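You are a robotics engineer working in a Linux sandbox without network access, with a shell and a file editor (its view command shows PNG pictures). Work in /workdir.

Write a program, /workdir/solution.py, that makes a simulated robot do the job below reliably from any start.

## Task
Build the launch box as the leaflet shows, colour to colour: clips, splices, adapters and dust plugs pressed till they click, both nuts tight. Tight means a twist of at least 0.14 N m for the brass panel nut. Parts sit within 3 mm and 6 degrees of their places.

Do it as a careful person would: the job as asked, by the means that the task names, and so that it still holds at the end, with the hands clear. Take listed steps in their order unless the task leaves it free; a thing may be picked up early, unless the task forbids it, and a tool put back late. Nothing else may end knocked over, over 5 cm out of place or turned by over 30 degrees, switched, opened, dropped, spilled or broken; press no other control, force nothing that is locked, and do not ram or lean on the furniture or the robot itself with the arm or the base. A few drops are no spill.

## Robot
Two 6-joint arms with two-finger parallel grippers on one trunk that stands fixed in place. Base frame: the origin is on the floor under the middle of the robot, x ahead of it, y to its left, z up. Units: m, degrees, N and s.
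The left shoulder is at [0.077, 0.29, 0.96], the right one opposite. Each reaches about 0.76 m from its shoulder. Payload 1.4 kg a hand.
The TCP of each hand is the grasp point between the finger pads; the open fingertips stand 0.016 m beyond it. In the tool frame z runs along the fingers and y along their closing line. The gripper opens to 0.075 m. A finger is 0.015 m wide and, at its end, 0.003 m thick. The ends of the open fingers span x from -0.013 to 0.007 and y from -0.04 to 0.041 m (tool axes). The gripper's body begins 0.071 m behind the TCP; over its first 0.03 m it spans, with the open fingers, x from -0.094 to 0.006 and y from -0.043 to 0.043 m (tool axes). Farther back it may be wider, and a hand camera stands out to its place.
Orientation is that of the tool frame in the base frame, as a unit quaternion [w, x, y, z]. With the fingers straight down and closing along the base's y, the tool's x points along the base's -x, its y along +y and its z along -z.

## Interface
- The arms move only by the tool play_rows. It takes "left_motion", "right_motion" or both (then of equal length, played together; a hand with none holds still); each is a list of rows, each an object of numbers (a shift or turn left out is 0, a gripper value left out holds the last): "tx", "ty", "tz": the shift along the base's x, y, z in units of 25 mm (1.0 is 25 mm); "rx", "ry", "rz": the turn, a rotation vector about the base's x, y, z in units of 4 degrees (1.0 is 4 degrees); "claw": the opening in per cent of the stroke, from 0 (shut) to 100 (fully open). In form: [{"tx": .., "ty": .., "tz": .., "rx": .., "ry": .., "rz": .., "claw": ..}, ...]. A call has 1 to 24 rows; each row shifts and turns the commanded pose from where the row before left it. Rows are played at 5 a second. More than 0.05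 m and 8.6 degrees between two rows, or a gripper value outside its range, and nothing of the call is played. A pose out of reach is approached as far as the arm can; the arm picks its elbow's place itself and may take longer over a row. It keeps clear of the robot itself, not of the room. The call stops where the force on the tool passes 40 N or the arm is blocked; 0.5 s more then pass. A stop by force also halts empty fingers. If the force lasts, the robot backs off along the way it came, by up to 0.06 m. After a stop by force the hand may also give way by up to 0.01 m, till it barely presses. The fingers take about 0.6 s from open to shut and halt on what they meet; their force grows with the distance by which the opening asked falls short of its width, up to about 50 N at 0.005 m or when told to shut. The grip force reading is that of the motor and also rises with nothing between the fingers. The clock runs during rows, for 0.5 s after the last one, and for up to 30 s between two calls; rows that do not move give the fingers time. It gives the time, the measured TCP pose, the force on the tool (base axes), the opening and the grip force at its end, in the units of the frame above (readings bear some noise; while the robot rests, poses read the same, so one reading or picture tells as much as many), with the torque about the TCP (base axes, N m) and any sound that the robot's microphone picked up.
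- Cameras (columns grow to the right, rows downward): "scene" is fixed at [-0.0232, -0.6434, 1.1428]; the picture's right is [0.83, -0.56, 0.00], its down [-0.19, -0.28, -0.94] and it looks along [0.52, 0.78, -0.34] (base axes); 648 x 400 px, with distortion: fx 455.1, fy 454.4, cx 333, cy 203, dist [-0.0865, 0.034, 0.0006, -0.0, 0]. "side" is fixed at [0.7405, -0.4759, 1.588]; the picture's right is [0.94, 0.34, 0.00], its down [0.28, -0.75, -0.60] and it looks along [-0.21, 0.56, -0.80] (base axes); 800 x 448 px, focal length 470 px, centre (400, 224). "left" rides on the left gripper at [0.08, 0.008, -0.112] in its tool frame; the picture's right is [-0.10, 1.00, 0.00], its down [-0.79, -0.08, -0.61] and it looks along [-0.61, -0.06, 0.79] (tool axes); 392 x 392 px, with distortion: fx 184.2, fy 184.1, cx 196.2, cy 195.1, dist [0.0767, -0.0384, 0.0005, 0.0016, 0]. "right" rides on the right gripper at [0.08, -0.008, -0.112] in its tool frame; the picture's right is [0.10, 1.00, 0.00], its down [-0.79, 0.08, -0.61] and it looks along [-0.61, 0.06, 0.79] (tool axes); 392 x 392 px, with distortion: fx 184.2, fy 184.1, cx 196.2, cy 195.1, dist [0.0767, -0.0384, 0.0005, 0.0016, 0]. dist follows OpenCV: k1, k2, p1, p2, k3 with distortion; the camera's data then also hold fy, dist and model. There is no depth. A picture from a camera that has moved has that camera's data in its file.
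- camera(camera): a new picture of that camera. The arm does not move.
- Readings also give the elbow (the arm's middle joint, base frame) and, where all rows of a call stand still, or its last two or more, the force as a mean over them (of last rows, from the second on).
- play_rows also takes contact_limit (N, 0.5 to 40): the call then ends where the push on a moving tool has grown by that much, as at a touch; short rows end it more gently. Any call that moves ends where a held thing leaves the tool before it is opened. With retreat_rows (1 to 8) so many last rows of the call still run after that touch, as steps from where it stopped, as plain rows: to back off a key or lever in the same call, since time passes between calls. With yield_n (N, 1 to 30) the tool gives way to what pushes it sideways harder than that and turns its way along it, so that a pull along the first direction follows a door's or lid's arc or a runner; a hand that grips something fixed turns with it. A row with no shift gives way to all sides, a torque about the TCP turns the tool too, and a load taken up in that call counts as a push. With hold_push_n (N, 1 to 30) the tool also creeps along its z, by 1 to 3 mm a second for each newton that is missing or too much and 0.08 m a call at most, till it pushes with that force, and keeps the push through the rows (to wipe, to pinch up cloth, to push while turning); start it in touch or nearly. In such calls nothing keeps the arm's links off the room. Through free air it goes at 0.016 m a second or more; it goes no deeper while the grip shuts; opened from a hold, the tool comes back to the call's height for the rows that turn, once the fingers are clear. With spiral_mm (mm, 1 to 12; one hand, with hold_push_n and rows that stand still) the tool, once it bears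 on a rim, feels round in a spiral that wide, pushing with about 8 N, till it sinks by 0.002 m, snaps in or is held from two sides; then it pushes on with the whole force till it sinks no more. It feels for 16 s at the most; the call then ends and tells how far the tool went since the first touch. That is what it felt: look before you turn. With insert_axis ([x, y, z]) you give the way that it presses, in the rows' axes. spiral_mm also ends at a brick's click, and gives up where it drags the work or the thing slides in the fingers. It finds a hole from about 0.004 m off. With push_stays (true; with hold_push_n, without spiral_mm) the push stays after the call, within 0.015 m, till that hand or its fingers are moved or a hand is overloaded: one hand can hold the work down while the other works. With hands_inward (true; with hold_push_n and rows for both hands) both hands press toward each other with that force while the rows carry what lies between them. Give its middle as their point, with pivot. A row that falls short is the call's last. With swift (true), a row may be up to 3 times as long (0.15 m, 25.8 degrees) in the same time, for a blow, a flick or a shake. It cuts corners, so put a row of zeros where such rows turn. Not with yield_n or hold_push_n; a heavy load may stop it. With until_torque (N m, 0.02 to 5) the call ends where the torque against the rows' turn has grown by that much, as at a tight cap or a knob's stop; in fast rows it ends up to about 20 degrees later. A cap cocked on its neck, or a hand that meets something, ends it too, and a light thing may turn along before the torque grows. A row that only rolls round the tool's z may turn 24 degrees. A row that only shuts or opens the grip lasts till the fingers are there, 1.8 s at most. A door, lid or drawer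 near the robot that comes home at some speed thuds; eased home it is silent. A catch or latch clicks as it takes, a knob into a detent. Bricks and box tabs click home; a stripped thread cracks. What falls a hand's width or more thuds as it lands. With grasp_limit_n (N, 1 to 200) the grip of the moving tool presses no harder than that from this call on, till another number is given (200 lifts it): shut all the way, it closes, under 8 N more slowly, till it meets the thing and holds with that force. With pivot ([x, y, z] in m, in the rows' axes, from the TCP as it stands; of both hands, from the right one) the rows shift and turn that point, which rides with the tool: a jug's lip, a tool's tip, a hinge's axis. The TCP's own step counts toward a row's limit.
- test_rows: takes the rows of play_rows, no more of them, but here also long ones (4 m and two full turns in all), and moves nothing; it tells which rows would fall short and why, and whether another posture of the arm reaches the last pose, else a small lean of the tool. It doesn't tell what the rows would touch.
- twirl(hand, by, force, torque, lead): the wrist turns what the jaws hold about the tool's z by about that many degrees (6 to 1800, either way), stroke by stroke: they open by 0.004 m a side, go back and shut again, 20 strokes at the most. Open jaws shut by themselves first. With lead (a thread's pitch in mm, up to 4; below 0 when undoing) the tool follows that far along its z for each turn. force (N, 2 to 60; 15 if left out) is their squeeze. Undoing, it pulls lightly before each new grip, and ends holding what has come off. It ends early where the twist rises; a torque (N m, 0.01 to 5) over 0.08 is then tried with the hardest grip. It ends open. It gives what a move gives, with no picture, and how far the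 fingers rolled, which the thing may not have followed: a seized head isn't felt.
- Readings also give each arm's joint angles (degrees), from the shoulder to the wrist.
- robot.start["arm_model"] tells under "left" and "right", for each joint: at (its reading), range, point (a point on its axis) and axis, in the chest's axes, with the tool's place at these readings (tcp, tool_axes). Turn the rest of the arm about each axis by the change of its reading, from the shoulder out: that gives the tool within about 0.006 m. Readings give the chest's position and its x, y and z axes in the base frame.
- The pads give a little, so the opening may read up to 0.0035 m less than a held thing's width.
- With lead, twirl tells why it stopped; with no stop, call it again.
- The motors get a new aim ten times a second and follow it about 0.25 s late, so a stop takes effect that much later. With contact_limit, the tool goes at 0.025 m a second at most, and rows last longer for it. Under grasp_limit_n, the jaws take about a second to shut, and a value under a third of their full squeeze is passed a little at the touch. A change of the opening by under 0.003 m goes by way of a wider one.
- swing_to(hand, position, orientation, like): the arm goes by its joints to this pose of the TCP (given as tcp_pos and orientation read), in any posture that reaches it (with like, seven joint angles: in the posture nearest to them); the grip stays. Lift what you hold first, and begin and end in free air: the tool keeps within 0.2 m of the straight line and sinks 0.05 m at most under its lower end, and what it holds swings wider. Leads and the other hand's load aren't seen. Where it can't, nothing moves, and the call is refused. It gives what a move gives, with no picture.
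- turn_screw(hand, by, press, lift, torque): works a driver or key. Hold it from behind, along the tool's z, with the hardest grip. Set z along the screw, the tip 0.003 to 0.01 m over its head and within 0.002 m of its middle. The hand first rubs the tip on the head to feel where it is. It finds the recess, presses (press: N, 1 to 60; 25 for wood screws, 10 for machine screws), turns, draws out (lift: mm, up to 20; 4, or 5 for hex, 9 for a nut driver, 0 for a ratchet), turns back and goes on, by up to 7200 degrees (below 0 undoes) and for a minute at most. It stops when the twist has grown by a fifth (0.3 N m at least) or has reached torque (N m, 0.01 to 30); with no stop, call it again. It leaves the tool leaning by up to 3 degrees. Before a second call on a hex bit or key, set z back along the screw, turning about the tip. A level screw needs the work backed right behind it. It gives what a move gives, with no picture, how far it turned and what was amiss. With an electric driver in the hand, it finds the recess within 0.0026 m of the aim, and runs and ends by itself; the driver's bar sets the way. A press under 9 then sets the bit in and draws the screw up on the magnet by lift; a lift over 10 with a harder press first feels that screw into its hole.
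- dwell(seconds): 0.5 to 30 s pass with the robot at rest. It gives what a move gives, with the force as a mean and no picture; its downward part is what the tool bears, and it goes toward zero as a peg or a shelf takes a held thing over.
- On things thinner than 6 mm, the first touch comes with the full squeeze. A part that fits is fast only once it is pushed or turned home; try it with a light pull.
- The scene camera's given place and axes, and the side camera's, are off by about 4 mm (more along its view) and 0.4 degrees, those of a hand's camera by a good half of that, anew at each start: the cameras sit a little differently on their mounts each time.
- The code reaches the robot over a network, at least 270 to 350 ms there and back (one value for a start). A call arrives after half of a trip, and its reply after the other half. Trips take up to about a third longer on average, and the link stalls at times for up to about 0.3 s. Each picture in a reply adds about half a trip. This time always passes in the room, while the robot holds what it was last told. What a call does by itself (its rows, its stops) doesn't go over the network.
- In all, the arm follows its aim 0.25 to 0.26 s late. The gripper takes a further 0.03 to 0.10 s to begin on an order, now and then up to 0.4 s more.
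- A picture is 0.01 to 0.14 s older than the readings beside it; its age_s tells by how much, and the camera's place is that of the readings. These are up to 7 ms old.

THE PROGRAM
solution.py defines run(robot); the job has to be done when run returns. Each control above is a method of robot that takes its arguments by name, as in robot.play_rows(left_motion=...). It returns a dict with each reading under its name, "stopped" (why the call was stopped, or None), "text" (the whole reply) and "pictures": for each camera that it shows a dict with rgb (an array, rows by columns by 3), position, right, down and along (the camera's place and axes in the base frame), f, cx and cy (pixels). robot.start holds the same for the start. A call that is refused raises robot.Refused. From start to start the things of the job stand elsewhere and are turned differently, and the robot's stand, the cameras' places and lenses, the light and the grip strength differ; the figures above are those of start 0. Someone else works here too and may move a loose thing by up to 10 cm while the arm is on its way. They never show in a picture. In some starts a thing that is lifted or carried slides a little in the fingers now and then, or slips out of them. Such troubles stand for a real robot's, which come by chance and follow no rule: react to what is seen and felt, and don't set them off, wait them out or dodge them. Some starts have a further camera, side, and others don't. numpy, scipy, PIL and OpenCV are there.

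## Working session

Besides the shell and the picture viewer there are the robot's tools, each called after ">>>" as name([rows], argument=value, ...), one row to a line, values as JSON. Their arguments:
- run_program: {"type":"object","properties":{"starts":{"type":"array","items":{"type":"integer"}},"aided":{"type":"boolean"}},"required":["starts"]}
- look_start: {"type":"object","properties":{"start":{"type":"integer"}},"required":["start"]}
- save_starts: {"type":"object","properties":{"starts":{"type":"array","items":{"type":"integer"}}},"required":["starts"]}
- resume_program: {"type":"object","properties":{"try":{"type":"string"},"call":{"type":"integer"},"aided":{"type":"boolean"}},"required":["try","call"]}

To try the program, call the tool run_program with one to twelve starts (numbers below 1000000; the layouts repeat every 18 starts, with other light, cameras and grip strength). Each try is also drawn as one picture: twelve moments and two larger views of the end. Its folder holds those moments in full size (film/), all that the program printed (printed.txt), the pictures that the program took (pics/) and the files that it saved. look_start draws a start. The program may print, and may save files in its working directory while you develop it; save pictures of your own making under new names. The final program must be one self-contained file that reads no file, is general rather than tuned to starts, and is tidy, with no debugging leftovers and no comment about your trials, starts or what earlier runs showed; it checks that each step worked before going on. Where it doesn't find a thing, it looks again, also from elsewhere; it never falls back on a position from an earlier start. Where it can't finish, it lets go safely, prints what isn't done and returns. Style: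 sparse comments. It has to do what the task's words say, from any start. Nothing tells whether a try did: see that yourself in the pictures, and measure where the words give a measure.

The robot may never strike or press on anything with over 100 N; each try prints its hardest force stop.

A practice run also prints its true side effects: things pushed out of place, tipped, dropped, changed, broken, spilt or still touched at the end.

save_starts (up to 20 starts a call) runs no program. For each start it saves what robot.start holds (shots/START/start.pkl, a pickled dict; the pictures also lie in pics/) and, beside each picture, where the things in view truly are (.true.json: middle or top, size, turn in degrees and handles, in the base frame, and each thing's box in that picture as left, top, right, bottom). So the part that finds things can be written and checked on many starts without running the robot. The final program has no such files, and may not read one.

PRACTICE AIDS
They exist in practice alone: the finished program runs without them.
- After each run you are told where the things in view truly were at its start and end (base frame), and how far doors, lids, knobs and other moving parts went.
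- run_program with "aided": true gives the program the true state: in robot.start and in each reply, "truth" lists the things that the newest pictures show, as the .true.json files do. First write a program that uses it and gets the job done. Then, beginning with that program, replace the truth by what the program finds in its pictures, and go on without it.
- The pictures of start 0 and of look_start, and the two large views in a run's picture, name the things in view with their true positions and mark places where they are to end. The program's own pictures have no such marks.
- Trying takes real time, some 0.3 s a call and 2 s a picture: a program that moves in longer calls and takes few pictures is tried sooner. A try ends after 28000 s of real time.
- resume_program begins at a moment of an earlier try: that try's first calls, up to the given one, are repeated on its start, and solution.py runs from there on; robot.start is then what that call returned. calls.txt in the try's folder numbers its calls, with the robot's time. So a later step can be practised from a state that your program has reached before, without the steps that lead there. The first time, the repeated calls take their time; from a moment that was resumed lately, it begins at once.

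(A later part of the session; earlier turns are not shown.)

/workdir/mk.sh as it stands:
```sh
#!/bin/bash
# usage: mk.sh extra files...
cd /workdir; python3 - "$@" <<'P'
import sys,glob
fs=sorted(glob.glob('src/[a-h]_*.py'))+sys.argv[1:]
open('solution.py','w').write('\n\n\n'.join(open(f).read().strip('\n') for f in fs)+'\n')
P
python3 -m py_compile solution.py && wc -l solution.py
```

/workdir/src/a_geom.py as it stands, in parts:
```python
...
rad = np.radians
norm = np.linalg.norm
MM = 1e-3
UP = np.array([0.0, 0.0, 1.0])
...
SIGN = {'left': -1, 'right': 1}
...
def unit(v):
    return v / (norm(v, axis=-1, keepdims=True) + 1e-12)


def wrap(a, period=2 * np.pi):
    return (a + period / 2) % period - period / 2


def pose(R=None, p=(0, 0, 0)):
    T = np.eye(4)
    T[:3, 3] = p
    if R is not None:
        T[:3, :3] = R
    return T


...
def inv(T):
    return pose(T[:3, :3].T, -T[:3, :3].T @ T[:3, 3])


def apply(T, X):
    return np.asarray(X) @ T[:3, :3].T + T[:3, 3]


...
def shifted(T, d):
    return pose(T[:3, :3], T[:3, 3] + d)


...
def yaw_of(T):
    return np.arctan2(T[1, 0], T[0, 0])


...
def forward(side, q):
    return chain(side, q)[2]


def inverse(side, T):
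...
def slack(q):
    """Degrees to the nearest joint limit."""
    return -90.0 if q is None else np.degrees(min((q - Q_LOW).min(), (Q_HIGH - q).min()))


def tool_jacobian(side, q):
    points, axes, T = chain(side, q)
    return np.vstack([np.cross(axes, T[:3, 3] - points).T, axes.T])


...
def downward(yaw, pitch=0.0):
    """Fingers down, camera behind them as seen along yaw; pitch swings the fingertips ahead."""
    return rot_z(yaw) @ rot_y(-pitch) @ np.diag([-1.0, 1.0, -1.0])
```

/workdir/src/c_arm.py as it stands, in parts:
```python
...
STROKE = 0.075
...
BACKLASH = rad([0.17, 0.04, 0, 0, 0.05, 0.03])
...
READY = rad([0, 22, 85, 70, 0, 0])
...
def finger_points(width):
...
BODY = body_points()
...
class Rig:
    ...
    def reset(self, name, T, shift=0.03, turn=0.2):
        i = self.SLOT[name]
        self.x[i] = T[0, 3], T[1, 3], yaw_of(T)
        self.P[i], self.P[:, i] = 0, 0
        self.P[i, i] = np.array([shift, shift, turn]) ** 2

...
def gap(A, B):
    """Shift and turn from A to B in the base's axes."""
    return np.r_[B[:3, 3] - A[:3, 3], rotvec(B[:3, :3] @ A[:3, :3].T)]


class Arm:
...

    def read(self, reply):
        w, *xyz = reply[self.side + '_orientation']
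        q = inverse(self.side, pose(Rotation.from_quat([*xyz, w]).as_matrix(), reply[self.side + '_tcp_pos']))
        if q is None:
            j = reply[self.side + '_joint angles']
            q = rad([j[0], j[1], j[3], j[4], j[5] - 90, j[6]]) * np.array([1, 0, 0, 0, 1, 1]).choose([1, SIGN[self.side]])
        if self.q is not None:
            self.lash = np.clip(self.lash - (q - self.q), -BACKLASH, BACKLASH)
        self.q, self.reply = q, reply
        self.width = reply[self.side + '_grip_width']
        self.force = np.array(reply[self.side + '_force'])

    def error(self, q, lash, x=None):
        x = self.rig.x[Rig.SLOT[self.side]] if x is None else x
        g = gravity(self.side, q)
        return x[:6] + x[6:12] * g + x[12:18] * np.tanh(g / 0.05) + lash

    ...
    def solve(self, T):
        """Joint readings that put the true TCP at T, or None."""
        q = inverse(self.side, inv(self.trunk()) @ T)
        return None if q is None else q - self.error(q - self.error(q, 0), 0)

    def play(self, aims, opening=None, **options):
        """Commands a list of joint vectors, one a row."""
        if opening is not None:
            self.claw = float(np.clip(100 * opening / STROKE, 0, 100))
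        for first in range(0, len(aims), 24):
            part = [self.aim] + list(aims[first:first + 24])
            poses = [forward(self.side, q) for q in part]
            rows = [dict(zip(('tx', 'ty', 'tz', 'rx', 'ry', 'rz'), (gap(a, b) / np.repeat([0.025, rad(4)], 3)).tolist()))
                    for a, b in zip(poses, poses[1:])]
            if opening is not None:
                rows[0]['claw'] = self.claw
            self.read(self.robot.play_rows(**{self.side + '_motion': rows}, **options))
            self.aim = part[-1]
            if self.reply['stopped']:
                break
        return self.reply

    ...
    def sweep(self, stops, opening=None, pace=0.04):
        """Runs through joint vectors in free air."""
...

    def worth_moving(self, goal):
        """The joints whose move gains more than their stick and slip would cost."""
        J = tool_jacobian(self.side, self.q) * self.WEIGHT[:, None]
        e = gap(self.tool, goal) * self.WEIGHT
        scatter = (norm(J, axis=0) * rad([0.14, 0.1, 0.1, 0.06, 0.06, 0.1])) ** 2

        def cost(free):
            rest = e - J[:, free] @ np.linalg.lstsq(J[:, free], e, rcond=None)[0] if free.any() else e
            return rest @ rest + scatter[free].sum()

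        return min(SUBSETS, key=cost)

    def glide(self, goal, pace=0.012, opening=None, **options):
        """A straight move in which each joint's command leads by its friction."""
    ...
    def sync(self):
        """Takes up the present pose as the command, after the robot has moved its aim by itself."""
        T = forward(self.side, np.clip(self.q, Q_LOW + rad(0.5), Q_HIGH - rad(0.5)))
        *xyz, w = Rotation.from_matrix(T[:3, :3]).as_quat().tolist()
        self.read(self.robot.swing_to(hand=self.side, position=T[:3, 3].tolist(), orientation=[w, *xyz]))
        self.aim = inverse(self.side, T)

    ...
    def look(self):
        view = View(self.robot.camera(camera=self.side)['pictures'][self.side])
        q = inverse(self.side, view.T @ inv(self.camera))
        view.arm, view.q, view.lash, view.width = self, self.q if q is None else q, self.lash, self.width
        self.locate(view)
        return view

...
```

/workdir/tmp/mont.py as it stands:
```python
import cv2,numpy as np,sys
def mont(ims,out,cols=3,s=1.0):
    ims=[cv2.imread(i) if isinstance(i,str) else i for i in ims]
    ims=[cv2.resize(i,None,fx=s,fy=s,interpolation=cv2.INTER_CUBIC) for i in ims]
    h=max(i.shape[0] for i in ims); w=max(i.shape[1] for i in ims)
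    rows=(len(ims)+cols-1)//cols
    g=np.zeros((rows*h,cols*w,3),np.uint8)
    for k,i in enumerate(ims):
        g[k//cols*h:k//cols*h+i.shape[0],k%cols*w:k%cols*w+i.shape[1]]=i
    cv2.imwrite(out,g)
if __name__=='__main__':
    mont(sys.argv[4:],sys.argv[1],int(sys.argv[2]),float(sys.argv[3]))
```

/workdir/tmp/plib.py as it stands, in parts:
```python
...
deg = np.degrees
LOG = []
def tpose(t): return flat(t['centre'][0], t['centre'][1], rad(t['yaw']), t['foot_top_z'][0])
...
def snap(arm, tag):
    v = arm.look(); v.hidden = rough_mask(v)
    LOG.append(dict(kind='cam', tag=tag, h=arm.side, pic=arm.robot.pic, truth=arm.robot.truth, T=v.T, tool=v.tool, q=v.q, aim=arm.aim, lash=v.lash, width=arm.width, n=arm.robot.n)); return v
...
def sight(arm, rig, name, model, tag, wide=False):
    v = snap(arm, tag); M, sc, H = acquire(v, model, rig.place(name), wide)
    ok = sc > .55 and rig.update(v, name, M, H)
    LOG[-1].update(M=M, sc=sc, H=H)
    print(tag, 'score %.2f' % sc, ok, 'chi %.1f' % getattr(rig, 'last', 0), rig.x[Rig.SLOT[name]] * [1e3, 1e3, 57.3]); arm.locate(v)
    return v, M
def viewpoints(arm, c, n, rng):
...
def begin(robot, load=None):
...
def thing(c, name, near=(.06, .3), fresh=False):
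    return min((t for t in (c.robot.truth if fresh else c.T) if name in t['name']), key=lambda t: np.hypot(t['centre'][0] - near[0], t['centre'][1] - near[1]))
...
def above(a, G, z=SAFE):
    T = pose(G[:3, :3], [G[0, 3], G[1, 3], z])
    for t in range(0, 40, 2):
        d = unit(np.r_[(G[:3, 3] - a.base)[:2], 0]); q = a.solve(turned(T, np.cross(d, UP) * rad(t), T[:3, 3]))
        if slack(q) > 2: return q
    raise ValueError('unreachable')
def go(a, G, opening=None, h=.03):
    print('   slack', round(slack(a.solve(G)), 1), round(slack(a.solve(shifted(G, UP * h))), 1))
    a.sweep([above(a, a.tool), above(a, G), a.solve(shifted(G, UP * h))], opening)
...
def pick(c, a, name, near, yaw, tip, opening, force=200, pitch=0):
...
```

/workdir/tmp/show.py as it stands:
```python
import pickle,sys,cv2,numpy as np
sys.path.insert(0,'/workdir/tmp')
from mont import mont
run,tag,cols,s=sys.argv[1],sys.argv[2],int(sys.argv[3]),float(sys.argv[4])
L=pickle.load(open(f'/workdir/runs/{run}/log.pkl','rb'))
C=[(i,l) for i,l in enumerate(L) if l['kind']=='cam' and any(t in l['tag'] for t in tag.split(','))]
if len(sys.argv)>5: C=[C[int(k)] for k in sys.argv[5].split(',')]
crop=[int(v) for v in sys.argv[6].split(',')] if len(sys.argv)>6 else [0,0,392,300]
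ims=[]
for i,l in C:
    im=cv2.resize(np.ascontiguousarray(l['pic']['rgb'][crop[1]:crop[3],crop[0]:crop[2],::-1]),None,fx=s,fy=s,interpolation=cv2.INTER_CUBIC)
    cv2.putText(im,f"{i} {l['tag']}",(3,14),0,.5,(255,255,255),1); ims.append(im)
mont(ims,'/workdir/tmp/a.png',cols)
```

View /workdir/tmp/a.png

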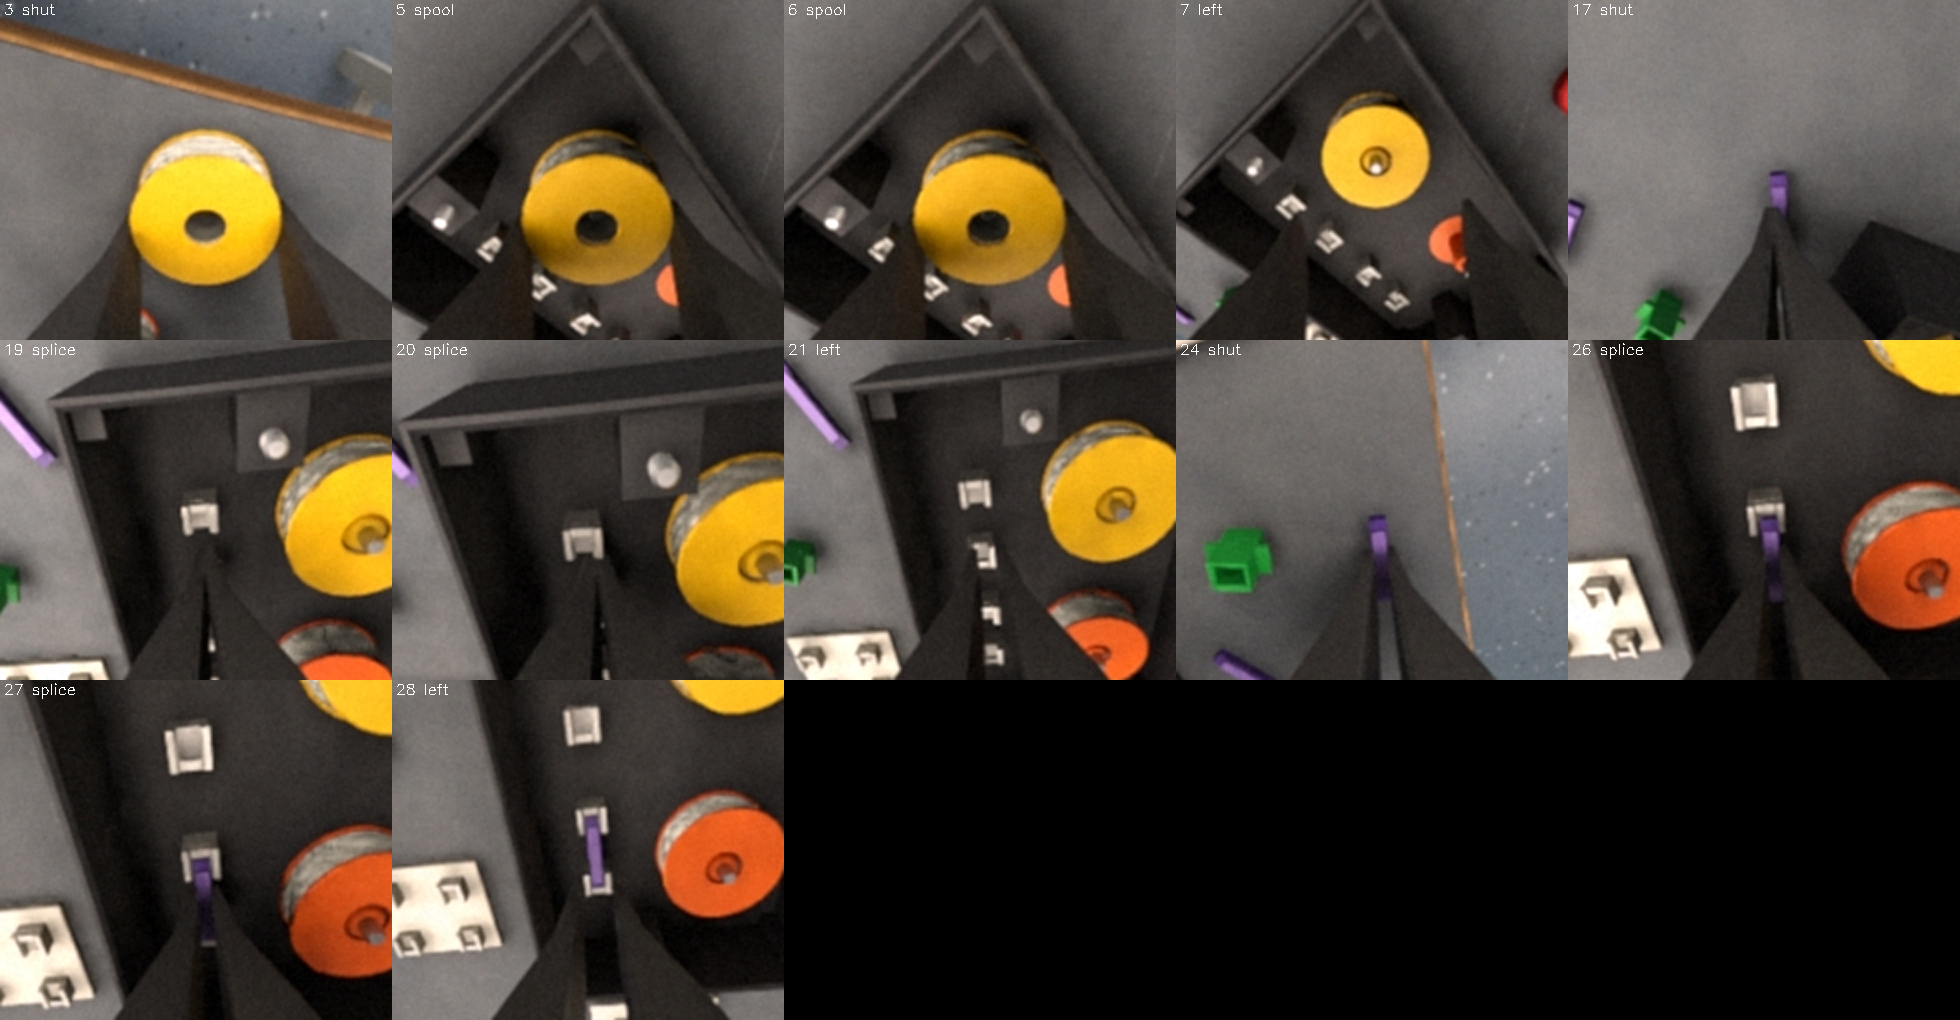

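```bash
cd /workdir
cat > tmp/p6.py <<'E'
def run(robot):
    c = begin(robot); L, R = c.L, c.R; out = []; rng = np.random.default_rng(0)
    def rec(tag): out.append((tag, L.aim, L.q, L.reply['left_joint angles'], L.force))
    L.sync(); R.sync(); R.sweep([READY + rad([-40, 0, 0, 0, 0, 0])])
    for G in (pose(downward(0), [.42, .3, .84]), pose(downward(.3, rad(25)), [.6, .45, .85])):
        q0 = inverse('left', G); L.sweep([q0], 0); rec('sweep')
        for j in (1, 2, 3):
            for k in list(range(1, 8)) + list(range(6, -8, -1)) + list(range(-6, 1)):
                L.play([q0 + np.eye(6)[j] * rad(.3 * k)]); rec('ramp%d' % j)
        for k in range(10):
            s = rng.choice([-1, 1], 6); q1 = q0 + rad(rng.uniform(-1.5, 1.5, 6)); n = (1, 4)[k % 2]
            L.play([q1 - s * rad(3)]); rec('fast'); L.play([q1 - s * rad(3) * (1 - (i + 1) / n) for i in range(n)]); rec('to%d' % n); L.play([L.aim] * 3); rec('still')
    pickle.dump(out, open('id.pkl', 'wb'))
E
./mk.sh tmp/plib.py tmp/p6.py
```

```text
936 solution.py
```

>>> run_program(starts=[9,12])

```text
start 9: the program crashed; ended at 106 s after 95 calls; force stops 0; side effects: none; picture: runs/011_start9/film.png
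truly, at the start (base frame, m): launch case middle [0.552, 0.169, 0.769], turned -91.0 degrees; yellow launch spool middle [0.514, 0.467, 0.753], turned -14.0 degrees; orange launch spool middle [0.414, 0.471, 0.753], turned -16.0 degrees; port panel middle [0.742, 0.482, 0.754], turned -91.0 degrees; hub clip middle [0.639, 0.336, 0.746], turned 86.0 degrees; hub clip middle [0.701, 0.243, 0.746], turned 23.0 degrees; mechanical splice middle [0.697, 0.271, 0.743], turned -36.0 degrees; mechanical splice middle [0.451, 0.23, 0.743], turned -103.0 degrees; brass panel nut middle [0.415, -0.066, 0.749], turned -17.0 degrees; brass panel nut middle [0.468, 0.005, 0.749], turned -102.0 degrees; blue panel adapter middle [0.398, -0.017, 0.753], turned 25.0 degrees; blue dust plug middle [0.658, 0.128, 0.75], turned -91.0 degrees; green panel adapter middle [0.397, -0.18, 0.753], turned -52.0 degrees; green dust plug middle [0.731, -0.085, 0.75], turned -109.0 degrees; beige panel adapter middle [0.671, -0.117, 0.753], turned -170.0 degrees; beige dust plug middle [0.727, 0.005, 0.75], turned 53.0 degrees
truly, at the end (base frame, m): launch case middle [0.552, 0.169, 0.769], turned -91.0 degrees; yellow launch spool middle [0.514, 0.467, 0.753], turned -14.0 degrees; orange launch spool middle [0.414, 0.471, 0.753], turned -16.0 degrees; port panel middle [0.742, 0.482, 0.754], turned -91.0 degrees; hub clip middle [0.639, 0.336, 0.746], turned 86.0 degrees; hub clip middle [0.701, 0.243, 0.746], turned 23.0 degrees; mechanical splice middle [0.697, 0.271, 0.743], turned -36.0 degrees; mechanical splice middle [0.451, 0.23, 0.743], turned -103.0 degrees; brass panel nut middle [0.415, -0.066, 0.749], turned -17.0 degrees; brass panel nut middle [0.468, 0.005, 0.749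], turned -102.0 degrees; blue panel adapter middle [0.398, -0.017, 0.753], turned 25.0 degrees; blue dust plug middle [0.658, 0.128, 0.75], turned -91.0 degrees; green panel adapter middle [0.397, -0.18, 0.753], turned -52.0 degrees; green dust plug middle [0.731, -0.085, 0.75], turned -109.0 degrees; beige panel adapter middle [0.671, -0.117, 0.753], turned -170.0 degrees; beige dust plug middle [0.727, 0.005, 0.75], turned 53.0 degrees
Traceback (most recent call last):
  File "solution.py", line 935, in run
    L.play([q1 - s * rad(3)]); rec('fast'); L.play([q1 - s * rad(3) * (1 - (i + 1) / n) for i in range(n)]); rec('to%d' % n); L.play([L.aim] * 3); rec('still')
    ~~~~~~^^^^^^^^^^^^^^^^^^^
  File "solution.py", line 708, in play
    self.read(self.robot.play_rows(**{self.side + '_motion': rows}, **options))
              ~~~~~~~~~~~~~~~~~~~~^^^^^^^^^^^^^^^^^^^^^^^^^^^^^^^^^^^^^^^^^^^^
  File "solution.py", line 809, in call
    r = getattr(s.r, name)(**kw); s.n += 1
Refused: row 1 steps farther than a row can; nothing moved

start 12: the program crashed; ended at 102 s after 95 calls; force stops 0; side effects: none; picture: runs/011_start12/film.png
truly, at the start (base frame, m): launch case middle [0.543, -0.053, 0.769], turned -88.0 degrees; yellow launch spool middle [0.466, 0.258, 0.753], turned 67.0 degrees; orange launch spool middle [0.424, 0.153, 0.753], turned 1.0 degrees; port panel middle [0.631, 0.211, 0.754], turned -93.0 degrees; hub clip middle [0.434, -0.196, 0.746], turned 129.0 degrees; hub clip middle [0.656, -0.102, 0.746], turned -20.0 degrees; mechanical splice middle [0.413, -0.03, 0.743], turned -43.0 degrees; mechanical splice middle [0.638, -0.221, 0.743], turned -17.0 degrees; brass panel nut middle [0.526, -0.423, 0.749], turned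 -49.0 degrees; brass panel nut middle [0.39, -0.401, 0.749], turned -115.0 degrees; blue panel adapter middle [0.392, -0.314, 0.753], turned 48.0 degrees; blue dust plug middle [0.558, -0.21, 0.757], turned -172.0 degrees; green panel adapter middle [0.626, -0.295, 0.753], turned 11.0 degrees; green dust plug middle [0.448, -0.388, 0.75], turned -169.0 degrees; beige panel adapter middle [0.456, -0.271, 0.753], turned 38.0 degrees; beige dust plug middle [0.441, -0.329, 0.75], turned -41.0 degrees
truly, at the end (base frame, m): launch case middle [0.543, -0.053, 0.769], turned -88.0 degrees; yellow launch spool middle [0.466, 0.258, 0.753], turned 67.0 degrees; orange launch spool middle [0.424, 0.153, 0.753], turned 1.0 degrees; port panel middle [0.631, 0.211, 0.754], turned -93.0 degrees; hub clip middle [0.434, -0.196, 0.746], turned 129.0 degrees; hub clip middle [0.656, -0.102, 0.746], turned -20.0 degrees; mechanical splice middle [0.413, -0.03, 0.743], turned -43.0 degrees; mechanical splice middle [0.638, -0.221, 0.743], turned -17.0 degrees; brass panel nut middle [0.526, -0.423, 0.749], turned -49.0 degrees; brass panel nut middle [0.39, -0.401, 0.749], turned -115.0 degrees; blue panel adapter middle [0.392, -0.314, 0.753], turned 48.0 degrees; blue dust plug middle [0.558, -0.21, 0.757], turned -172.0 degrees; green panel adapter middle [0.626, -0.295, 0.753], turned 11.0 degrees; green dust plug middle [0.448, -0.388, 0.75], turned -169.0 degrees; beige panel adapter middle [0.456, -0.271, 0.753], turned 38.0 degrees; beige dust plug middle [0.441, -0.329, 0.75], turned -41.0 degrees
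Traceback (most recent call last):
  File "solution.py", line 935, in run
    L.play([q1 - s * rad(3)]); rec('fast'); L.play([q1 - s * rad(3) * (1 - (i + 1) / n) for i in range(n)]); rec('to%d' % n); L.play([L.aim] * 3); rec('still')
    ~~~~~~^^^^^^^^^^^^^^^^^^^
  File "solution.py", line 708, in play
    self.read(self.robot.play_rows(**{self.side + '_motion': rows}, **options))
              ~~~~~~~~~~~~~~~~~~~~^^^^^^^^^^^^^^^^^^^^^^^^^^^^^^^^^^^^^^^^^^^^
  File "solution.py", line 809, in call
    r = getattr(s.r, name)(**kw); s.n += 1
Refused: row 1 steps farther than a row can; nothing moved
```

```bash
cd /workdir
python3 - <<'E'
s=open('src/c_arm.py').read()
a=s.index('    def play(self'); b=s.index('    def worth_moving')
s=s[:a]+'''    def play(self, stops, opening=None, pace=0.04, **options):
        """Commands a run through joint vectors, in rows no longer than pace."""
        aims = [self.aim]
        for q in stops:
            q0 = aims[-1]
            poses = [forward(self.side, q0 + (q - q0) * s) for s in np.linspace(0, 1, 9)]
            steps = np.array([gap(a, b) for a, b in zip(poses, poses[1:])])
            n = int(8 * max(norm(steps[:, :3], axis=1).max() / pace, norm(steps[:, 3:], axis=1).max() / rad(8))) + 1
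            aims += [q0 + (q - q0) * (k + 1) / n for k in range(n)]
        for first in range(0, len(aims) - 1, 24):
            part = aims[first:first + 25]
            poses = [forward(self.side, q) for q in part]
            rows = [dict(zip(('tx', 'ty', 'tz', 'rx', 'ry', 'rz'), (gap(a, b) / np.repeat([0.025, rad(4)], 3)).tolist()))
                    for a, b in zip(poses, poses[1:])]
            if opening is not None:
                rows[0]['claw'] = float(np.clip(100 * opening / STROKE, 0, 100))
            self.read(self.robot.play_rows(**{self.side + '_motion': rows}, **options))
            self.aim = part[-1]
            if self.reply['stopped']:
                break
        return self.reply

    def grip(self, opening, **options):
        return self.play([self.aim], opening, **options)

    def sweep(self, stops, opening=None, pace=0.04):
        self.play(stops, opening, pace)
        self.lash = -BACKLASH * np.tanh((self.aim - self.q) / rad(0.1))

'''+s[b:]
open('src/c_arm.py','w').write(s)
E
./mk.sh tmp/plib.py tmp/p6.py
```

```text
933 solution.py
```

>>> run_program(starts=[9], aided=true)

```text
start 9: the program ran to its end; ended at 274 s after 233 calls; force stops 0; side effects: none; picture: runs/012_start9/film.png
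truly, at the start (base frame, m): launch case middle [0.552, 0.169, 0.769], turned -91.0 degrees; yellow launch spool middle [0.514, 0.467, 0.753], turned -14.0 degrees; orange launch spool middle [0.414, 0.471, 0.753], turned -16.0 degrees; port panel middle [0.742, 0.482, 0.754], turned -91.0 degrees; hub clip middle [0.639, 0.336, 0.746], turned 86.0 degrees; hub clip middle [0.701, 0.243, 0.746], turned 23.0 degrees; mechanical splice middle [0.697, 0.271, 0.743], turned -36.0 degrees; mechanical splice middle [0.451, 0.23, 0.743], turned -103.0 degrees; brass panel nut middle [0.415, -0.066, 0.749], turned -17.0 degrees; brass panel nut middle [0.468, 0.005, 0.749], turned -102.0 degrees; blue panel adapter middle [0.398, -0.017, 0.753], turned 25.0 degrees; blue dust plug middle [0.658, 0.128, 0.75], turned -91.0 degrees; green panel adapter middle [0.397, -0.18, 0.753], turned -52.0 degrees; green dust plug middle [0.731, -0.085, 0.75], turned -109.0 degrees; beige panel adapter middle [0.671, -0.117, 0.753], turned -170.0 degrees; beige dust plug middle [0.727, 0.005, 0.75], turned 53.0 degrees
truly, at the end (base frame, m): launch case middle [0.552, 0.169, 0.769], turned -91.0 degrees; yellow launch spool middle [0.514, 0.467, 0.753], turned -14.0 degrees; orange launch spool middle [0.414, 0.471, 0.753], turned -16.0 degrees; port panel middle [0.742, 0.482, 0.754], turned -91.0 degrees; hub clip middle [0.639, 0.336, 0.746], turned 86.0 degrees; hub clip middle [0.701, 0.243, 0.746], turned 23.0 degrees; mechanical splice middle [0.697, 0.271, 0.743], turned -36.0 degrees; mechanical splice middle [0.451, 0.23, 0.743], turned -103.0 degrees; brass panel nut middle [0.415, -0.066, 0.749], turned -17.0 degrees; brass panel nut middle [0.468, 0.005, 0.749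], turned -102.0 degrees; blue panel adapter middle [0.398, -0.017, 0.753], turned 25.0 degrees; blue dust plug middle [0.658, 0.128, 0.75], turned -91.0 degrees; green panel adapter middle [0.397, -0.18, 0.753], turned -52.0 degrees; green dust plug middle [0.731, -0.085, 0.75], turned -109.0 degrees; beige panel adapter middle [0.671, -0.117, 0.753], turned -170.0 degrees; beige dust plug middle [0.727, 0.005, 0.75], turned 53.0 degrees
```

```bash
cd /workdir; python3 - <<'E'
import pickle,numpy as np,glob
np.set_printoptions(precision=2,suppress=True,linewidth=250)
O=pickle.load(open(sorted(glob.glob('runs/*/id.pkl'))[-1],'rb'))
for half in (O[:len(O)//2],O[len(O)//2:]):
    print('posture',np.degrees(half[0][1]),'sweep',np.degrees(half[0][1]-half[0][2]))
    for j in(1,2,3):
        d=np.array([np.degrees(o[1]-o[2]) for o in half if o[0]=='ramp%d'%j]); print('J',j+1,' '.join('%.1f'%v for v in d[:,j]),'| others sd',d.std(0))
    F=[o for o in half if o[0][:2] in('fa','to','st')]
    for a,b,c in zip(F[::3],F[1::3],F[2::3]):
        s=np.sign(b[1]-a[1]); print(b[0],s[1:4],np.degrees(b[1]-b[2])*s,np.degrees(c[1]-c[2])*s)
E
```

```text
posture [ 0.   34.86 91.37 53.77  0.    0.  ] sweep [-0.5   0.18  0.15 -0.68 -0.11 -0.62]
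J 2 0.4 0.2 0.4 0.2 0.5 0.4 0.6 0.2 -0.0 -0.2 -0.5 -0.8 -1.1 -1.2 -1.1 -1.1 -1.0 -0.9 -0.8 -0.9 -0.7 -0.3 -0.0 0.2 0.4 0.7 0.4 0.6 | others sd [0.06 0.63 0.07 0.16 0.05 0.14]
J 3 -0.1 0.0 0.4 0.3 0.4 0.5 0.6 0.2 -0.0 -0.3 -0.2 -0.4 -0.6 -0.2 -0.1 0.2 -0.2 -0.4 -0.6 -0.4 -0.5 -0.1 0.2 0.4 0.5 0.3 0.6 0.7 | others sd [0.06 0.16 0.38 0.11 0.06 0.04]
J 4 0.3 -0.0 0.4 0.6 0.1 0.3 0.2 0.1 -0.1 -0.3 -0.3 -0.4 -0.1 -0.4 -0.6 -0.4 -0.5 -0.6 -0.6 -0.7 -0.3 0.1 0.2 0.4 0.1 0.5 -0.0 0.4 | others sd [0.07 0.05 0.09 0.37 0.05 0.04]
to1 [ 1.  1. -1.] [0.35 0.45 0.86 0.63 0.25 0.49] [0.35 0.48 0.78 0.59 0.25 0.49]
to4 [ 1. -1.  1.] [0.36 0.58 0.42 0.22 0.38 0.34] [0.3  0.43 0.27 0.1  0.27 0.29]
to1 [-1. -1. -1.] [0.07 1.29 0.32 0.64 0.21 0.32] [0.11 1.27 0.28 0.59 0.32 0.36]
to4 [ 1. -1.  1.] [0.17 0.79 0.75 0.58 0.2  0.41] [0.2  0.68 0.6  0.41 0.31 0.44]
to1 [-1.  1.  1.] [0.19 0.89 0.08 0.88 0.49 0.48] [0.18 0.9  0.11 0.75 0.49 0.5 ]
to4 [ 1. -1. -1.] [0.18 0.57 0.74 0.22 0.29 0.53] [0.17 0.53 0.68 0.24 0.29 0.55]
to1 [-1.  1. -1.] [0.35 0.95 0.12 0.01 0.25 0.41] [0.24 0.94 0.15 0.04 0.24 0.41]
to4 [ 1.  1. -1.] [0.39 0.81 0.27 0.43 0.51 0.62] [0.38 0.71 0.38 0.56 0.51 0.61]
to1 [-1. -1.  1.] [0.24 0.88 0.94 0.66 0.19 0.28] [0.19 0.85 0.89 0.69 0.31 0.35]
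to4 [-1. -1.  1.] [0.32 0.67 0.71 0.58 0.22 0.3 ] [0.31 0.67 0.71 0.58 0.23 0.32]
posture [15.43 59.2  46.59 49.23 -0.74 -1.6 ] sweep [ 0.28  0.51 -0.06 -0.42  0.15 -0.46]
J 2 0.5 -0.1 0.3 0.1 0.8 0.6 0.9 0.5 0.3 0.0 -0.3 -0.6 -0.8 -1.1 -1.3 -1.3 -1.6 -1.3 -1.5 -1.6 -1.4 -0.8 -0.4 -0.2 0.0 0.3 0.6 0.7 | others sd [0.05 0.82 0.54 0.38 0.09 0.1 ]
J 3 -0.4 0.7 0.5 0.3 0.6 0.2 0.4 -0.4 -0.7 -0.1 -0.1 0.6 0.1 -0.3 0.2 -0.4 -0.1 -0.5 -0.6 0.6 0.2 0.5 0.0 -0.1 -0.6 -0.5 1.0 0.9 | others sd [0.03 0.17 0.47 0.36 0.05 0.05]
J 4 -0.2 -0.1 0.3 0.8 -0.1 0.2 -0.1 -0.8 0.1 0.4 -0.6 -0.8 -0.9 -0.4 -0.7 -0.3 -0.4 -0.7 -0.8 -0.8 -0.3 -0.2 0.0 -0.1 0.4 0.6 0.8 0.4 | others sd [0.04 0.18 0.53 0.5  0.06 0.05]
to1 [1. 1. 1.] [ 0.05  0.13  1.17 -0.21  0.29  0.47] [ 0.07 -0.18  1.17 -0.49  0.26  0.46]
to4 [ 1. -1. -1.] [0.33 0.83 0.75 0.16 0.5  0.35] [0.31 0.81 0.74 0.15 0.49 0.33]
to1 [-1.  1.  1.] [0.24 1.25 0.56 0.35 0.54 0.24] [0.2  1.37 0.77 0.14 0.52 0.3 ]
to4 [-1. -1.  1.] [0.08 1.22 0.41 0.43 0.67 0.24] [0.07 1.25 0.36 0.41 0.67 0.22]
to1 [ 1. -1. -1.] [ 0.34  1.7   2.19 -0.43  0.65  0.43] [ 0.29  1.66  2.11 -0.38  0.63  0.38]
to4 [-1. -1.  1.] [ 0.22  1.24  0.07 -0.01  0.57  0.49] [0.19 1.04 0.06 0.13 0.39 0.35]
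to1 [-1. -1.  1.] [0.32 0.68 1.52 0.85 0.38 0.42] [0.28 0.69 1.31 0.77 0.46 0.47]
to4 [ 1.  1. -1.] [0.26 0.28 1.23 0.73 0.32 0.49] [0.24 0.35 1.07 0.63 0.3  0.4 ]
to1 [-1. -1.  1.] [ 0.3   2.17 -0.73 -0.44  0.35  0.25] [ 0.27  1.48 -0.7  -0.4   0.27  0.2 ]
to4 [ 1.  1. -1.] [0.34 0.52 0.96 0.83 0.28 0.26] [0.3  0.6  0.72 0.67 0.3  0.3 ]
```

```bash
cd /workdir; python3 - <<'E'
import pickle,numpy as np,glob
exec(open('/workdir/src/a_geom.py').read())
np.set_printoptions(precision=2,suppress=True,linewidth=250)
O=pickle.load(open(sorted(glob.glob('runs/*/id.pkl'))[-1],'rb'))
def J(j): return rad([-j[0],j[1],j[3],j[4],-(j[5]-90),-j[6]])
print(O[5][3])
for half in (O[:len(O)//2],O[len(O)//2:]):
    e=np.array([np.degrees(J(o[3])-o[2]) for o in half]); print('reading - pose ik',e.mean(0),e.std(0))
    e=np.array([forward('left',J(o[3]))[:3,3]-forward('left',o[2])[:3,3] for o in half])*1e3; print(e.mean(0),e.std(0))
    for j in(1,2,3):
        d=np.array([np.degrees(o[1]-J(o[3])) for o in half if o[0]=='ramp%d'%j]); print('J',j+1,' '.join('%.1f'%v for v in d[:,j]),'| others sd',d.std(0))
F=[o for o in half if o[0][:2] in('fa','to','st')]
for a,b,c in zip(F[::3],F[1::3],F[2::3]):
    s=np.sign(b[1]-a[1]); print(b[0],s[1:4],np.degrees(b[1]-J(b[3]))*s,np.degrees(c[1]-J(c[3]))*s)
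E
```

```text
[-0.2, 35.9, 0.0, 91.3, 53.8, 89.9, -0.4]
reading - pose ik [-0.   -0.02 -0.01  0.01 -0.01 -0.01] [0.04 0.05 0.07 0.08 0.04 0.05]
[0.02 0.   0.13] [0.23 0.24 0.2 ]
J 2 0.4 0.2 0.5 0.2 0.5 0.5 0.6 0.3 -0.0 -0.2 -0.5 -0.8 -1.1 -1.1 -1.0 -1.0 -1.0 -0.9 -0.8 -0.8 -0.6 -0.3 -0.0 0.3 0.5 0.8 0.5 0.7 | others sd [0.06 0.64 0.05 0.14 0.04 0.1 ]
J 3 -0.0 0.2 0.5 0.3 0.5 0.3 0.5 0.2 -0.1 -0.2 -0.3 -0.4 -0.5 -0.1 -0.1 0.1 -0.2 -0.5 -0.4 -0.3 -0.5 -0.0 0.3 0.5 0.5 0.4 0.6 0.7 | others sd [0.07 0.15 0.37 0.08 0.06 0.  ]
J 4 0.2 -0.0 0.4 0.5 0.1 0.5 0.2 0.1 -0.1 -0.4 -0.1 -0.4 -0.2 -0.5 -0.5 -0.5 -0.6 -0.6 -0.6 -0.7 -0.2 -0.0 0.1 0.4 0.2 0.6 0.1 0.5 | others sd [0.06 0.04 0.07 0.39 0.05 0.05]
reading - pose ik [ 0.   -0.02  0.01  0.01  0.   -0.01] [0.03 0.1  0.19 0.15 0.06 0.07]
[-0.05 -0.01  0.09] [0.21 0.32 0.35]
J 2 0.6 -0.0 0.3 0.4 0.7 0.7 0.9 0.6 0.4 -0.0 -0.3 -0.6 -0.8 -1.1 -1.3 -1.4 -1.6 -1.1 -1.4 -1.5 -1.4 -0.8 -0.5 -0.2 0.1 0.4 0.6 0.8 | others sd [0.05 0.82 0.48 0.33 0.11 0.1 ]
J 3 -0.2 0.4 0.5 0.2 0.5 -0.0 0.3 -0.3 -0.5 -0.1 -0.3 0.6 0.3 0.2 -0.0 -0.1 -0.1 -0.4 -0.4 0.5 0.2 0.5 0.5 -0.0 -0.4 -0.1 0.6 0.6 | others sd [0.03 0.16 0.35 0.3  0.05 0.03]
J 4 -0.3 0.0 0.3 0.6 0.0 0.3 -0.3 -0.9 -0.1 0.0 -0.6 -0.7 -0.8 -0.2 -0.6 -0.4 -0.4 -0.7 -0.6 -0.7 -0.4 -0.1 0.0 -0.1 0.3 0.5 0.6 0.6 | others sd [0.05 0.15 0.45 0.44 0.05 0.05]
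to1 [1. 1. 1.] [ 0.02  0.14  1.16 -0.23  0.27  0.53] [ 0.02 -0.16  1.16 -0.53  0.17  0.53]
to4 [ 1. -1. -1.] [0.37 0.77 0.61 0.26 0.52 0.4 ] [0.37 0.77 0.61 0.26 0.52 0.4 ]
to1 [-1.  1.  1.] [0.21 1.25 0.54 0.4  0.61 0.29] [0.21 1.25 0.44 0.3  0.51 0.29]
to4 [-1. -1.  1.] [0.04 1.21 0.51 0.51 0.63 0.17] [0.04 1.21 0.51 0.51 0.63 0.17]
to1 [ 1. -1. -1.] [ 0.31  1.65  2.05 -0.26  0.66  0.43] [ 0.31  1.65  1.95 -0.26  0.66  0.43]
to4 [-1. -1.  1.] [ 0.19  1.3  -0.05 -0.09  0.6   0.54] [ 0.19  1.3  -0.35 -0.19  0.3   0.34]
to1 [-1. -1.  1.] [0.3  0.76 1.42 0.76 0.35 0.56] [0.3  0.76 1.22 0.66 0.35 0.56]
to4 [ 1.  1. -1.] [0.24 0.18 1.48 0.89 0.4  0.49] [0.24 0.18 1.38 0.89 0.4  0.49]
to1 [-1. -1.  1.] [ 0.24  2.2  -0.68 -0.43  0.39  0.24] [ 0.24  1.5  -0.68 -0.43  0.39  0.24]
to4 [ 1.  1. -1.] [0.37 0.53 0.99 0.9  0.37 0.25] [0.27 0.43 0.99 0.9  0.37 0.35]
```

```bash
cd /workdir
python3 - <<'E'
s=open('src/c_arm.py').read()
a=s.index('    def read(self'); b=s.index('        if self.q is not None')
s=s[:a]+'''    def read(self, reply):
        j, e = reply[self.side + '_joint angles'], SIGN[self.side]
        w, *xyz = reply[self.side + '_orientation']
        q = self.fused(rad([e * j[0], j[1], j[3], j[4], e * (j[5] - 90), e * j[6]]),
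                       pose(Rotation.from_quat([*xyz, w]).as_matrix(), reply[self.side + '_tcp_pos']), rad(0.04))
'''+s[b:]
s=s.replace('''    def error(self''','''    def fused(self, q, T, turn):
        """Joint angles that agree best with their rounded readings and with the tool's pose."""
        weight = 1 / np.repeat([0.07 * MM, turn], 3)
        J = tool_jacobian(self.side, q) * weight[:, None]
        return q + np.linalg.solve(J.T @ J + np.eye(6) / rad(0.04) ** 2, J.T @ (gap(forward(self.side, q), T) * weight))

    def error(self''')
s=s.replace('''        q = inverse(self.side, view.T @ inv(self.camera))
        view.arm, view.q, view.lash, view.width = self, self.q if q is None else q, self.lash, self.width''','''        view.arm, view.lash, view.width = self, self.lash, self.width
        view.q = self.fused(self.q, view.T @ inv(self.camera), rad(0.02))''')
open('src/c_arm.py','w').write(s)
E
cat > tmp/p7.py <<'E'
def run(robot):
    c = begin(robot); L, R, rig = c.L, c.R, c.rig; rng = np.random.default_rng(0)
    W = tpose(thing(c, 'launch case')); rig.reset('case', W, .0005, .005); L.sync(); R.sync()
    try:
        L.sweep([READY + rad([40, 0, 0, 0, 0, 0])])
        for q in viewpoints(R, W[:3, 3], 8, rng):
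            R.sweep([q]); sight(R, rig, 'case', c.case, 'cal', True)
        S = np.array([.36, -.07, .90]); z = unit(np.array([.3, -1, 0])); x = np.cross(UP, z); Rl = np.c_[x, np.cross(z, x), z]
        Tl = pose(Rl, S - Rl @ [.08, .008, -.058]); ql = inverse('left', Tl); print(deg(ql)); back = inverse('left', shifted(Tl, [0, .17, .03]))
        for name, near, tip, op in (('blue panel', (.392, -.314), .017, .03), ('green dust', (.448, -.388), .014, .025), ('nut', (.39, -.401), .012, .04), ('clip', (.434, -.196), .006, .04), ('splice', (.413, -.03), .002, .02)):
            def yaw(P):
                az = np.arctan2(P[1, 3] + .3, P[0, 3] - .06)
                return az + (wrap(yaw_of(P) - az, np.pi) if name not in ('nut', 'clip') else 1.2)
            H = pick(c, R, name, near, yaw, tip, op, 20); home = R.tool; P0 = home @ H
            for k, (y, dz) in enumerate(((15, 0), (105, 0), (60, .035))):
                G = pose(downward(rad(y))); G[:3, 3] = S + UP * (dz - .005) - G[:3, :3] @ H[:3, 3]
                R.sweep([above(R, R.tool, .92), R.solve(G)] if k == 0 else [R.solve(G)])
                if k == 0: L.sweep([back, ql])
                snap(L, 'side')
            L.sweep([back]); go(R, home); steps(R, home, (.012, .005, .001)); R.grip(op); R.glide(shifted(R.tool, UP * .04))
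    finally:
        pickle.dump(LOG, open('log.pkl', 'wb'))
E
./mk.sh tmp/plib.py tmp/p7.py; python3 - <<'E'
exec(open('/workdir/src/a_geom.py').read())
S = np.array([.36, -.07, .90]); z = unit(np.array([.3, -1, 0])); x = np.cross(UP, z); Rl = np.c_[x, np.cross(z, x), z]
Tl = pose(Rl, S - Rl @ [.08, .008, -.058]); print(Tl[:3,3],np.degrees(inverse('left', Tl)),np.degrees(inverse('left', shifted(Tl, [0, .17, .03]))))
E
```

```text
947 solution.py
[ 0.30004007 -0.14854176  0.892     ] [-63.56255173  47.21195827 135.22782317 -92.43978144   9.73820404
  90.        ] [ -41.30514842   38.11453087  168.71227431 -116.82680518   31.99560734
   90.        ]
```

```bash
cd /workdir; python3 - <<'E'
exec(''.join(open(f'/workdir/src/{n}.py').read() for n in('a_geom','b_vision','c_arm')))
from scipy.spatial import cKDTree
rng=np.random.default_rng(0)
S=np.array([.38,-.06,.88]); pts=np.r_[finger_points(.02),BODY]; mine=np.r_[finger_points(0),BODY]
other=cKDTree(np.vstack([apply(pose(downward(rad(y)),S+UP*.02),pts) for y in(0,45,90)]))
C=pose(np.array([[-.1,1,0],[-.79,-.08,-.61],[-.61,-.06,.79]]).T,[.08,.008,-.112]); best=[]
for i in range(60000):
    a=rng.uniform(0,6.28); R=Rotation.random(random_state=i).as_matrix(); e=S+.06*np.array([np.cos(a),np.sin(a),0])
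    T=pose(R,e-R@C[:3,3]); X=apply(inv(T@C),S)
    if X[2]<.04 or abs(X[0]/X[2])>.65 or not -.7<X[1]/X[2]<.1: continue
    q=inverse('left',T)
    if slack(q)<4: continue
    P=apply(T,mine)
    if P[:,2].min()<.8: continue
    best.append((other.query(P)[0].min(),np.degrees(q).round(1),np.degrees(a),X[:2]/X[2]))
for b in sorted(best,key=lambda b:-b[0])[:4]: print(b)
E
```

```text
(np.float64(0.03015104739782641), array([-64.8,  75.2,  66.8, -47.3, -77. ,  88.8]), np.float64(182.99688161828809), array([ 0.04896163, -0.54793132]))
(np.float64(0.023926290025413983), array([-65.2,  61.2,  75.6, -11.4, -64.3,  47.4]), np.float64(169.11315112488282), array([ 0.24961077, -0.40191832]))
(np.float64(0.023410436591792226), array([-64. ,  67. ,  57. ,  19.8, -64.6,  26.8]), np.float64(179.40352595454783), array([ 0.3665497 , -0.44036577]))
(np.float64(0.02284749584703176), array([-67.1,  50.3,  96.7, -28.1, -43.3,  55.1]), np.float64(154.3748669809481), array([ 0.40266613, -0.54476828]))
```

```bash
cd /workdir; python3 - <<'E'
s=open('tmp/p7.py').read()
a=s.index("        S = np.array"); b=s.index("        for name, near")
s=s[:a]+"""        R.sweep([READY + rad([-20, 0, 0, 0, 0, 0])])
        for q in viewpoints(L, W[:3, 3], 5, rng):
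            L.sweep([q]); sight(L, rig, 'case', c.case, 'cal', True)
        S = np.array([.38, -.06, .88]); ql = L.solve(forward('left', rad([-65.2, 61.2, 75.6, -11.4, -64.3, 47.4]))); back = ql + rad([35, -8, 0, 0, 0, 0]); L.sweep([READY, back], 0)
"""+s[b:]
s=s.replace("((15, 0), (105, 0), (60, .035))","((-10, 0), (80, 0), (35, .035))").replace("if k == 0: L.sweep([back, ql])","if k == 0: L.sweep([ql])")
open('tmp/p7.py','w').write(s)
E
./mk.sh tmp/plib.py tmp/p7.py
```

```text
949 solution.py
```

>>> run_program(starts=[12], aided=true)

```text
start 12: the program crashed; ended at 220 s after 108 calls; force stops 0; side effects: none; picture: runs/013_start12/film.png
truly, at the start (base frame, m): launch case middle [0.543, -0.053, 0.769], turned -88.0 degrees; yellow launch spool middle [0.466, 0.258, 0.753], turned 67.0 degrees; orange launch spool middle [0.424, 0.153, 0.753], turned 1.0 degrees; port panel middle [0.631, 0.211, 0.754], turned -93.0 degrees; hub clip middle [0.434, -0.196, 0.746], turned 129.0 degrees; hub clip middle [0.656, -0.102, 0.746], turned -20.0 degrees; mechanical splice middle [0.413, -0.03, 0.743], turned -43.0 degrees; mechanical splice middle [0.638, -0.221, 0.743], turned -17.0 degrees; brass panel nut middle [0.526, -0.423, 0.749], turned -49.0 degrees; brass panel nut middle [0.39, -0.401, 0.749], turned -115.0 degrees; blue panel adapter middle [0.392, -0.314, 0.753], turned 48.0 degrees; blue dust plug middle [0.558, -0.21, 0.757], turned -172.0 degrees; green panel adapter middle [0.626, -0.295, 0.753], turned 11.0 degrees; green dust plug middle [0.448, -0.388, 0.75], turned -169.0 degrees; beige panel adapter middle [0.456, -0.271, 0.753], turned 38.0 degrees; beige dust plug middle [0.441, -0.329, 0.75], turned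 -41.0 degrees
truly, at the end (base frame, m): launch case middle [0.543, -0.053, 0.769], turned -88.0 degrees; yellow launch spool middle [0.466, 0.258, 0.753], turned 67.0 degrees; orange launch spool middle [0.424, 0.153, 0.753], turned 1.0 degrees; port panel middle [0.631, 0.211, 0.754], turned -93.0 degrees; hub clip middle [0.434, -0.196, 0.746], turned 129.0 degrees; hub clip middle [0.656, -0.102, 0.746], turned -20.0 degrees; mechanical splice middle [0.413, -0.03, 0.743], turned -43.0 degrees; mechanical splice middle [0.638, -0.221, 0.743], turned -17.0 degrees; brass panel nut middle [0.526, -0.423, 0.749], turned -49.0 degrees; brass panel nut middle [0.39, -0.401, 0.749], turned -115.0 degrees; blue panel adapter middle [0.382, -0.269, 0.753], turned 24.0 degrees; blue dust plug middle [0.558, -0.21, 0.757], turned -172.0 degrees; green panel adapter middle [0.626, -0.295, 0.753], turned 11.0 degrees; green dust plug middle [0.448, -0.388, 0.75], turned -169.0 degrees; beige panel adapter middle [0.456, -0.271, 0.753], turned 38.0 degrees; beige dust plug middle [0.441, -0.329, 0.75], turned -41.0 degrees
ees)']
  ! 79 play_rows None ['right hand out of reach, approached as far as the arm can: row 1 (row 1: the arm would meet the other arm; short by 0.004 m and 7.0 degrees)']
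  ! 81 play_rows None ['right hand out of reach, approached as far as the arm can: row 4 (row 4: the arm would meet the other arm; short by 0.006 m and 7.0 degrees)']
  ! 83 play_rows None ['left hand out of reach, approached as far as the arm can: row 1 (row 1: the arm would meet the other arm; short by 0.039 m and 4.0 degrees)']
   slack 34.8 28.9
  ! 84 play_rows None ['right hand out of reach, approached as far as the arm can: row 1 (row 1: the arm would meet the other arm; short by 0.009 m and 7.0 degrees)']
  ! 85 play_rows None ['right hand out of reach, approached as far as the arm can: row 1 (row 1: the arm would meet the other arm; short by 0.036 m and 4.0 degrees)']
    123456(-15.0 89.9 25.8|11.9) 123456(-14.9 89.0 23.4|11.9) 123456(-13.5 88.6 26.0|11.9)
   slack 55.2 47.4
    123456(-11.3 90.6 25.4|12.0) 123456(-11.7 89.7 26.2|11.8) 123456(-10.7 89.6 25.6|11.8) 123456(-10.7 89.3 25.4|11.7) 123456(-12.3 89.6 23.5|12.0)
picked nut [-13.4   89.51  22.5   -1.     1.97 -11.8 ] width 0.0 grip 30.3
  ! 104 play_rows None ['right hand out of reach, approached as far as the arm can: row 9 (row 9: joint 4 at its end (1 is at the shoulder); short by 0.011 m and 2.0 degrees)']
  ! 105 play_rows None ['left hand out of reach, approached as far as the arm can: row 1 (row 1: the arm would meet the other arm; short by 0.032 m and 3.0 degrees)']
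  ! 107 play_rows None ['right hand out of reach, approached as far as the arm can: row 1 (row 1: the arm would meet the other arm; short by 0.007 m and 8.0 degrees)']
Traceback (most recent call last):
  File "solution.py", line 944, in run
    R.sweep([above(R, R.tool, .92), R.solve(G)] if k == 0 else [R.solve(G)])
    ~~~~~~~^^^^^^^^^^^^^^^^^^^^^^^^^^^^^^^^^^^^^^^^^^^^^^^^^^^^^^^^^^^^^^^^^
  File "solution.py", line 728, in sweep
    self.play(stops, opening, pace)
    ~~~~~~~~~^^^^^^^^^^^^^^^^^^^^^^
  File "solution.py", line 707, in play
    poses = [forward(self.side, q0 + (q - q0) * s) for s in np.linspace(0, 1, 9)]
                                      ~~^~~~
TypeError: unsupported operand type(s) for -: 'NoneType' and 'float'
```

```bash
cd /workdir; python3 tmp/show.py 013_start12 side 6 0.8
```

```text
(no output)
```

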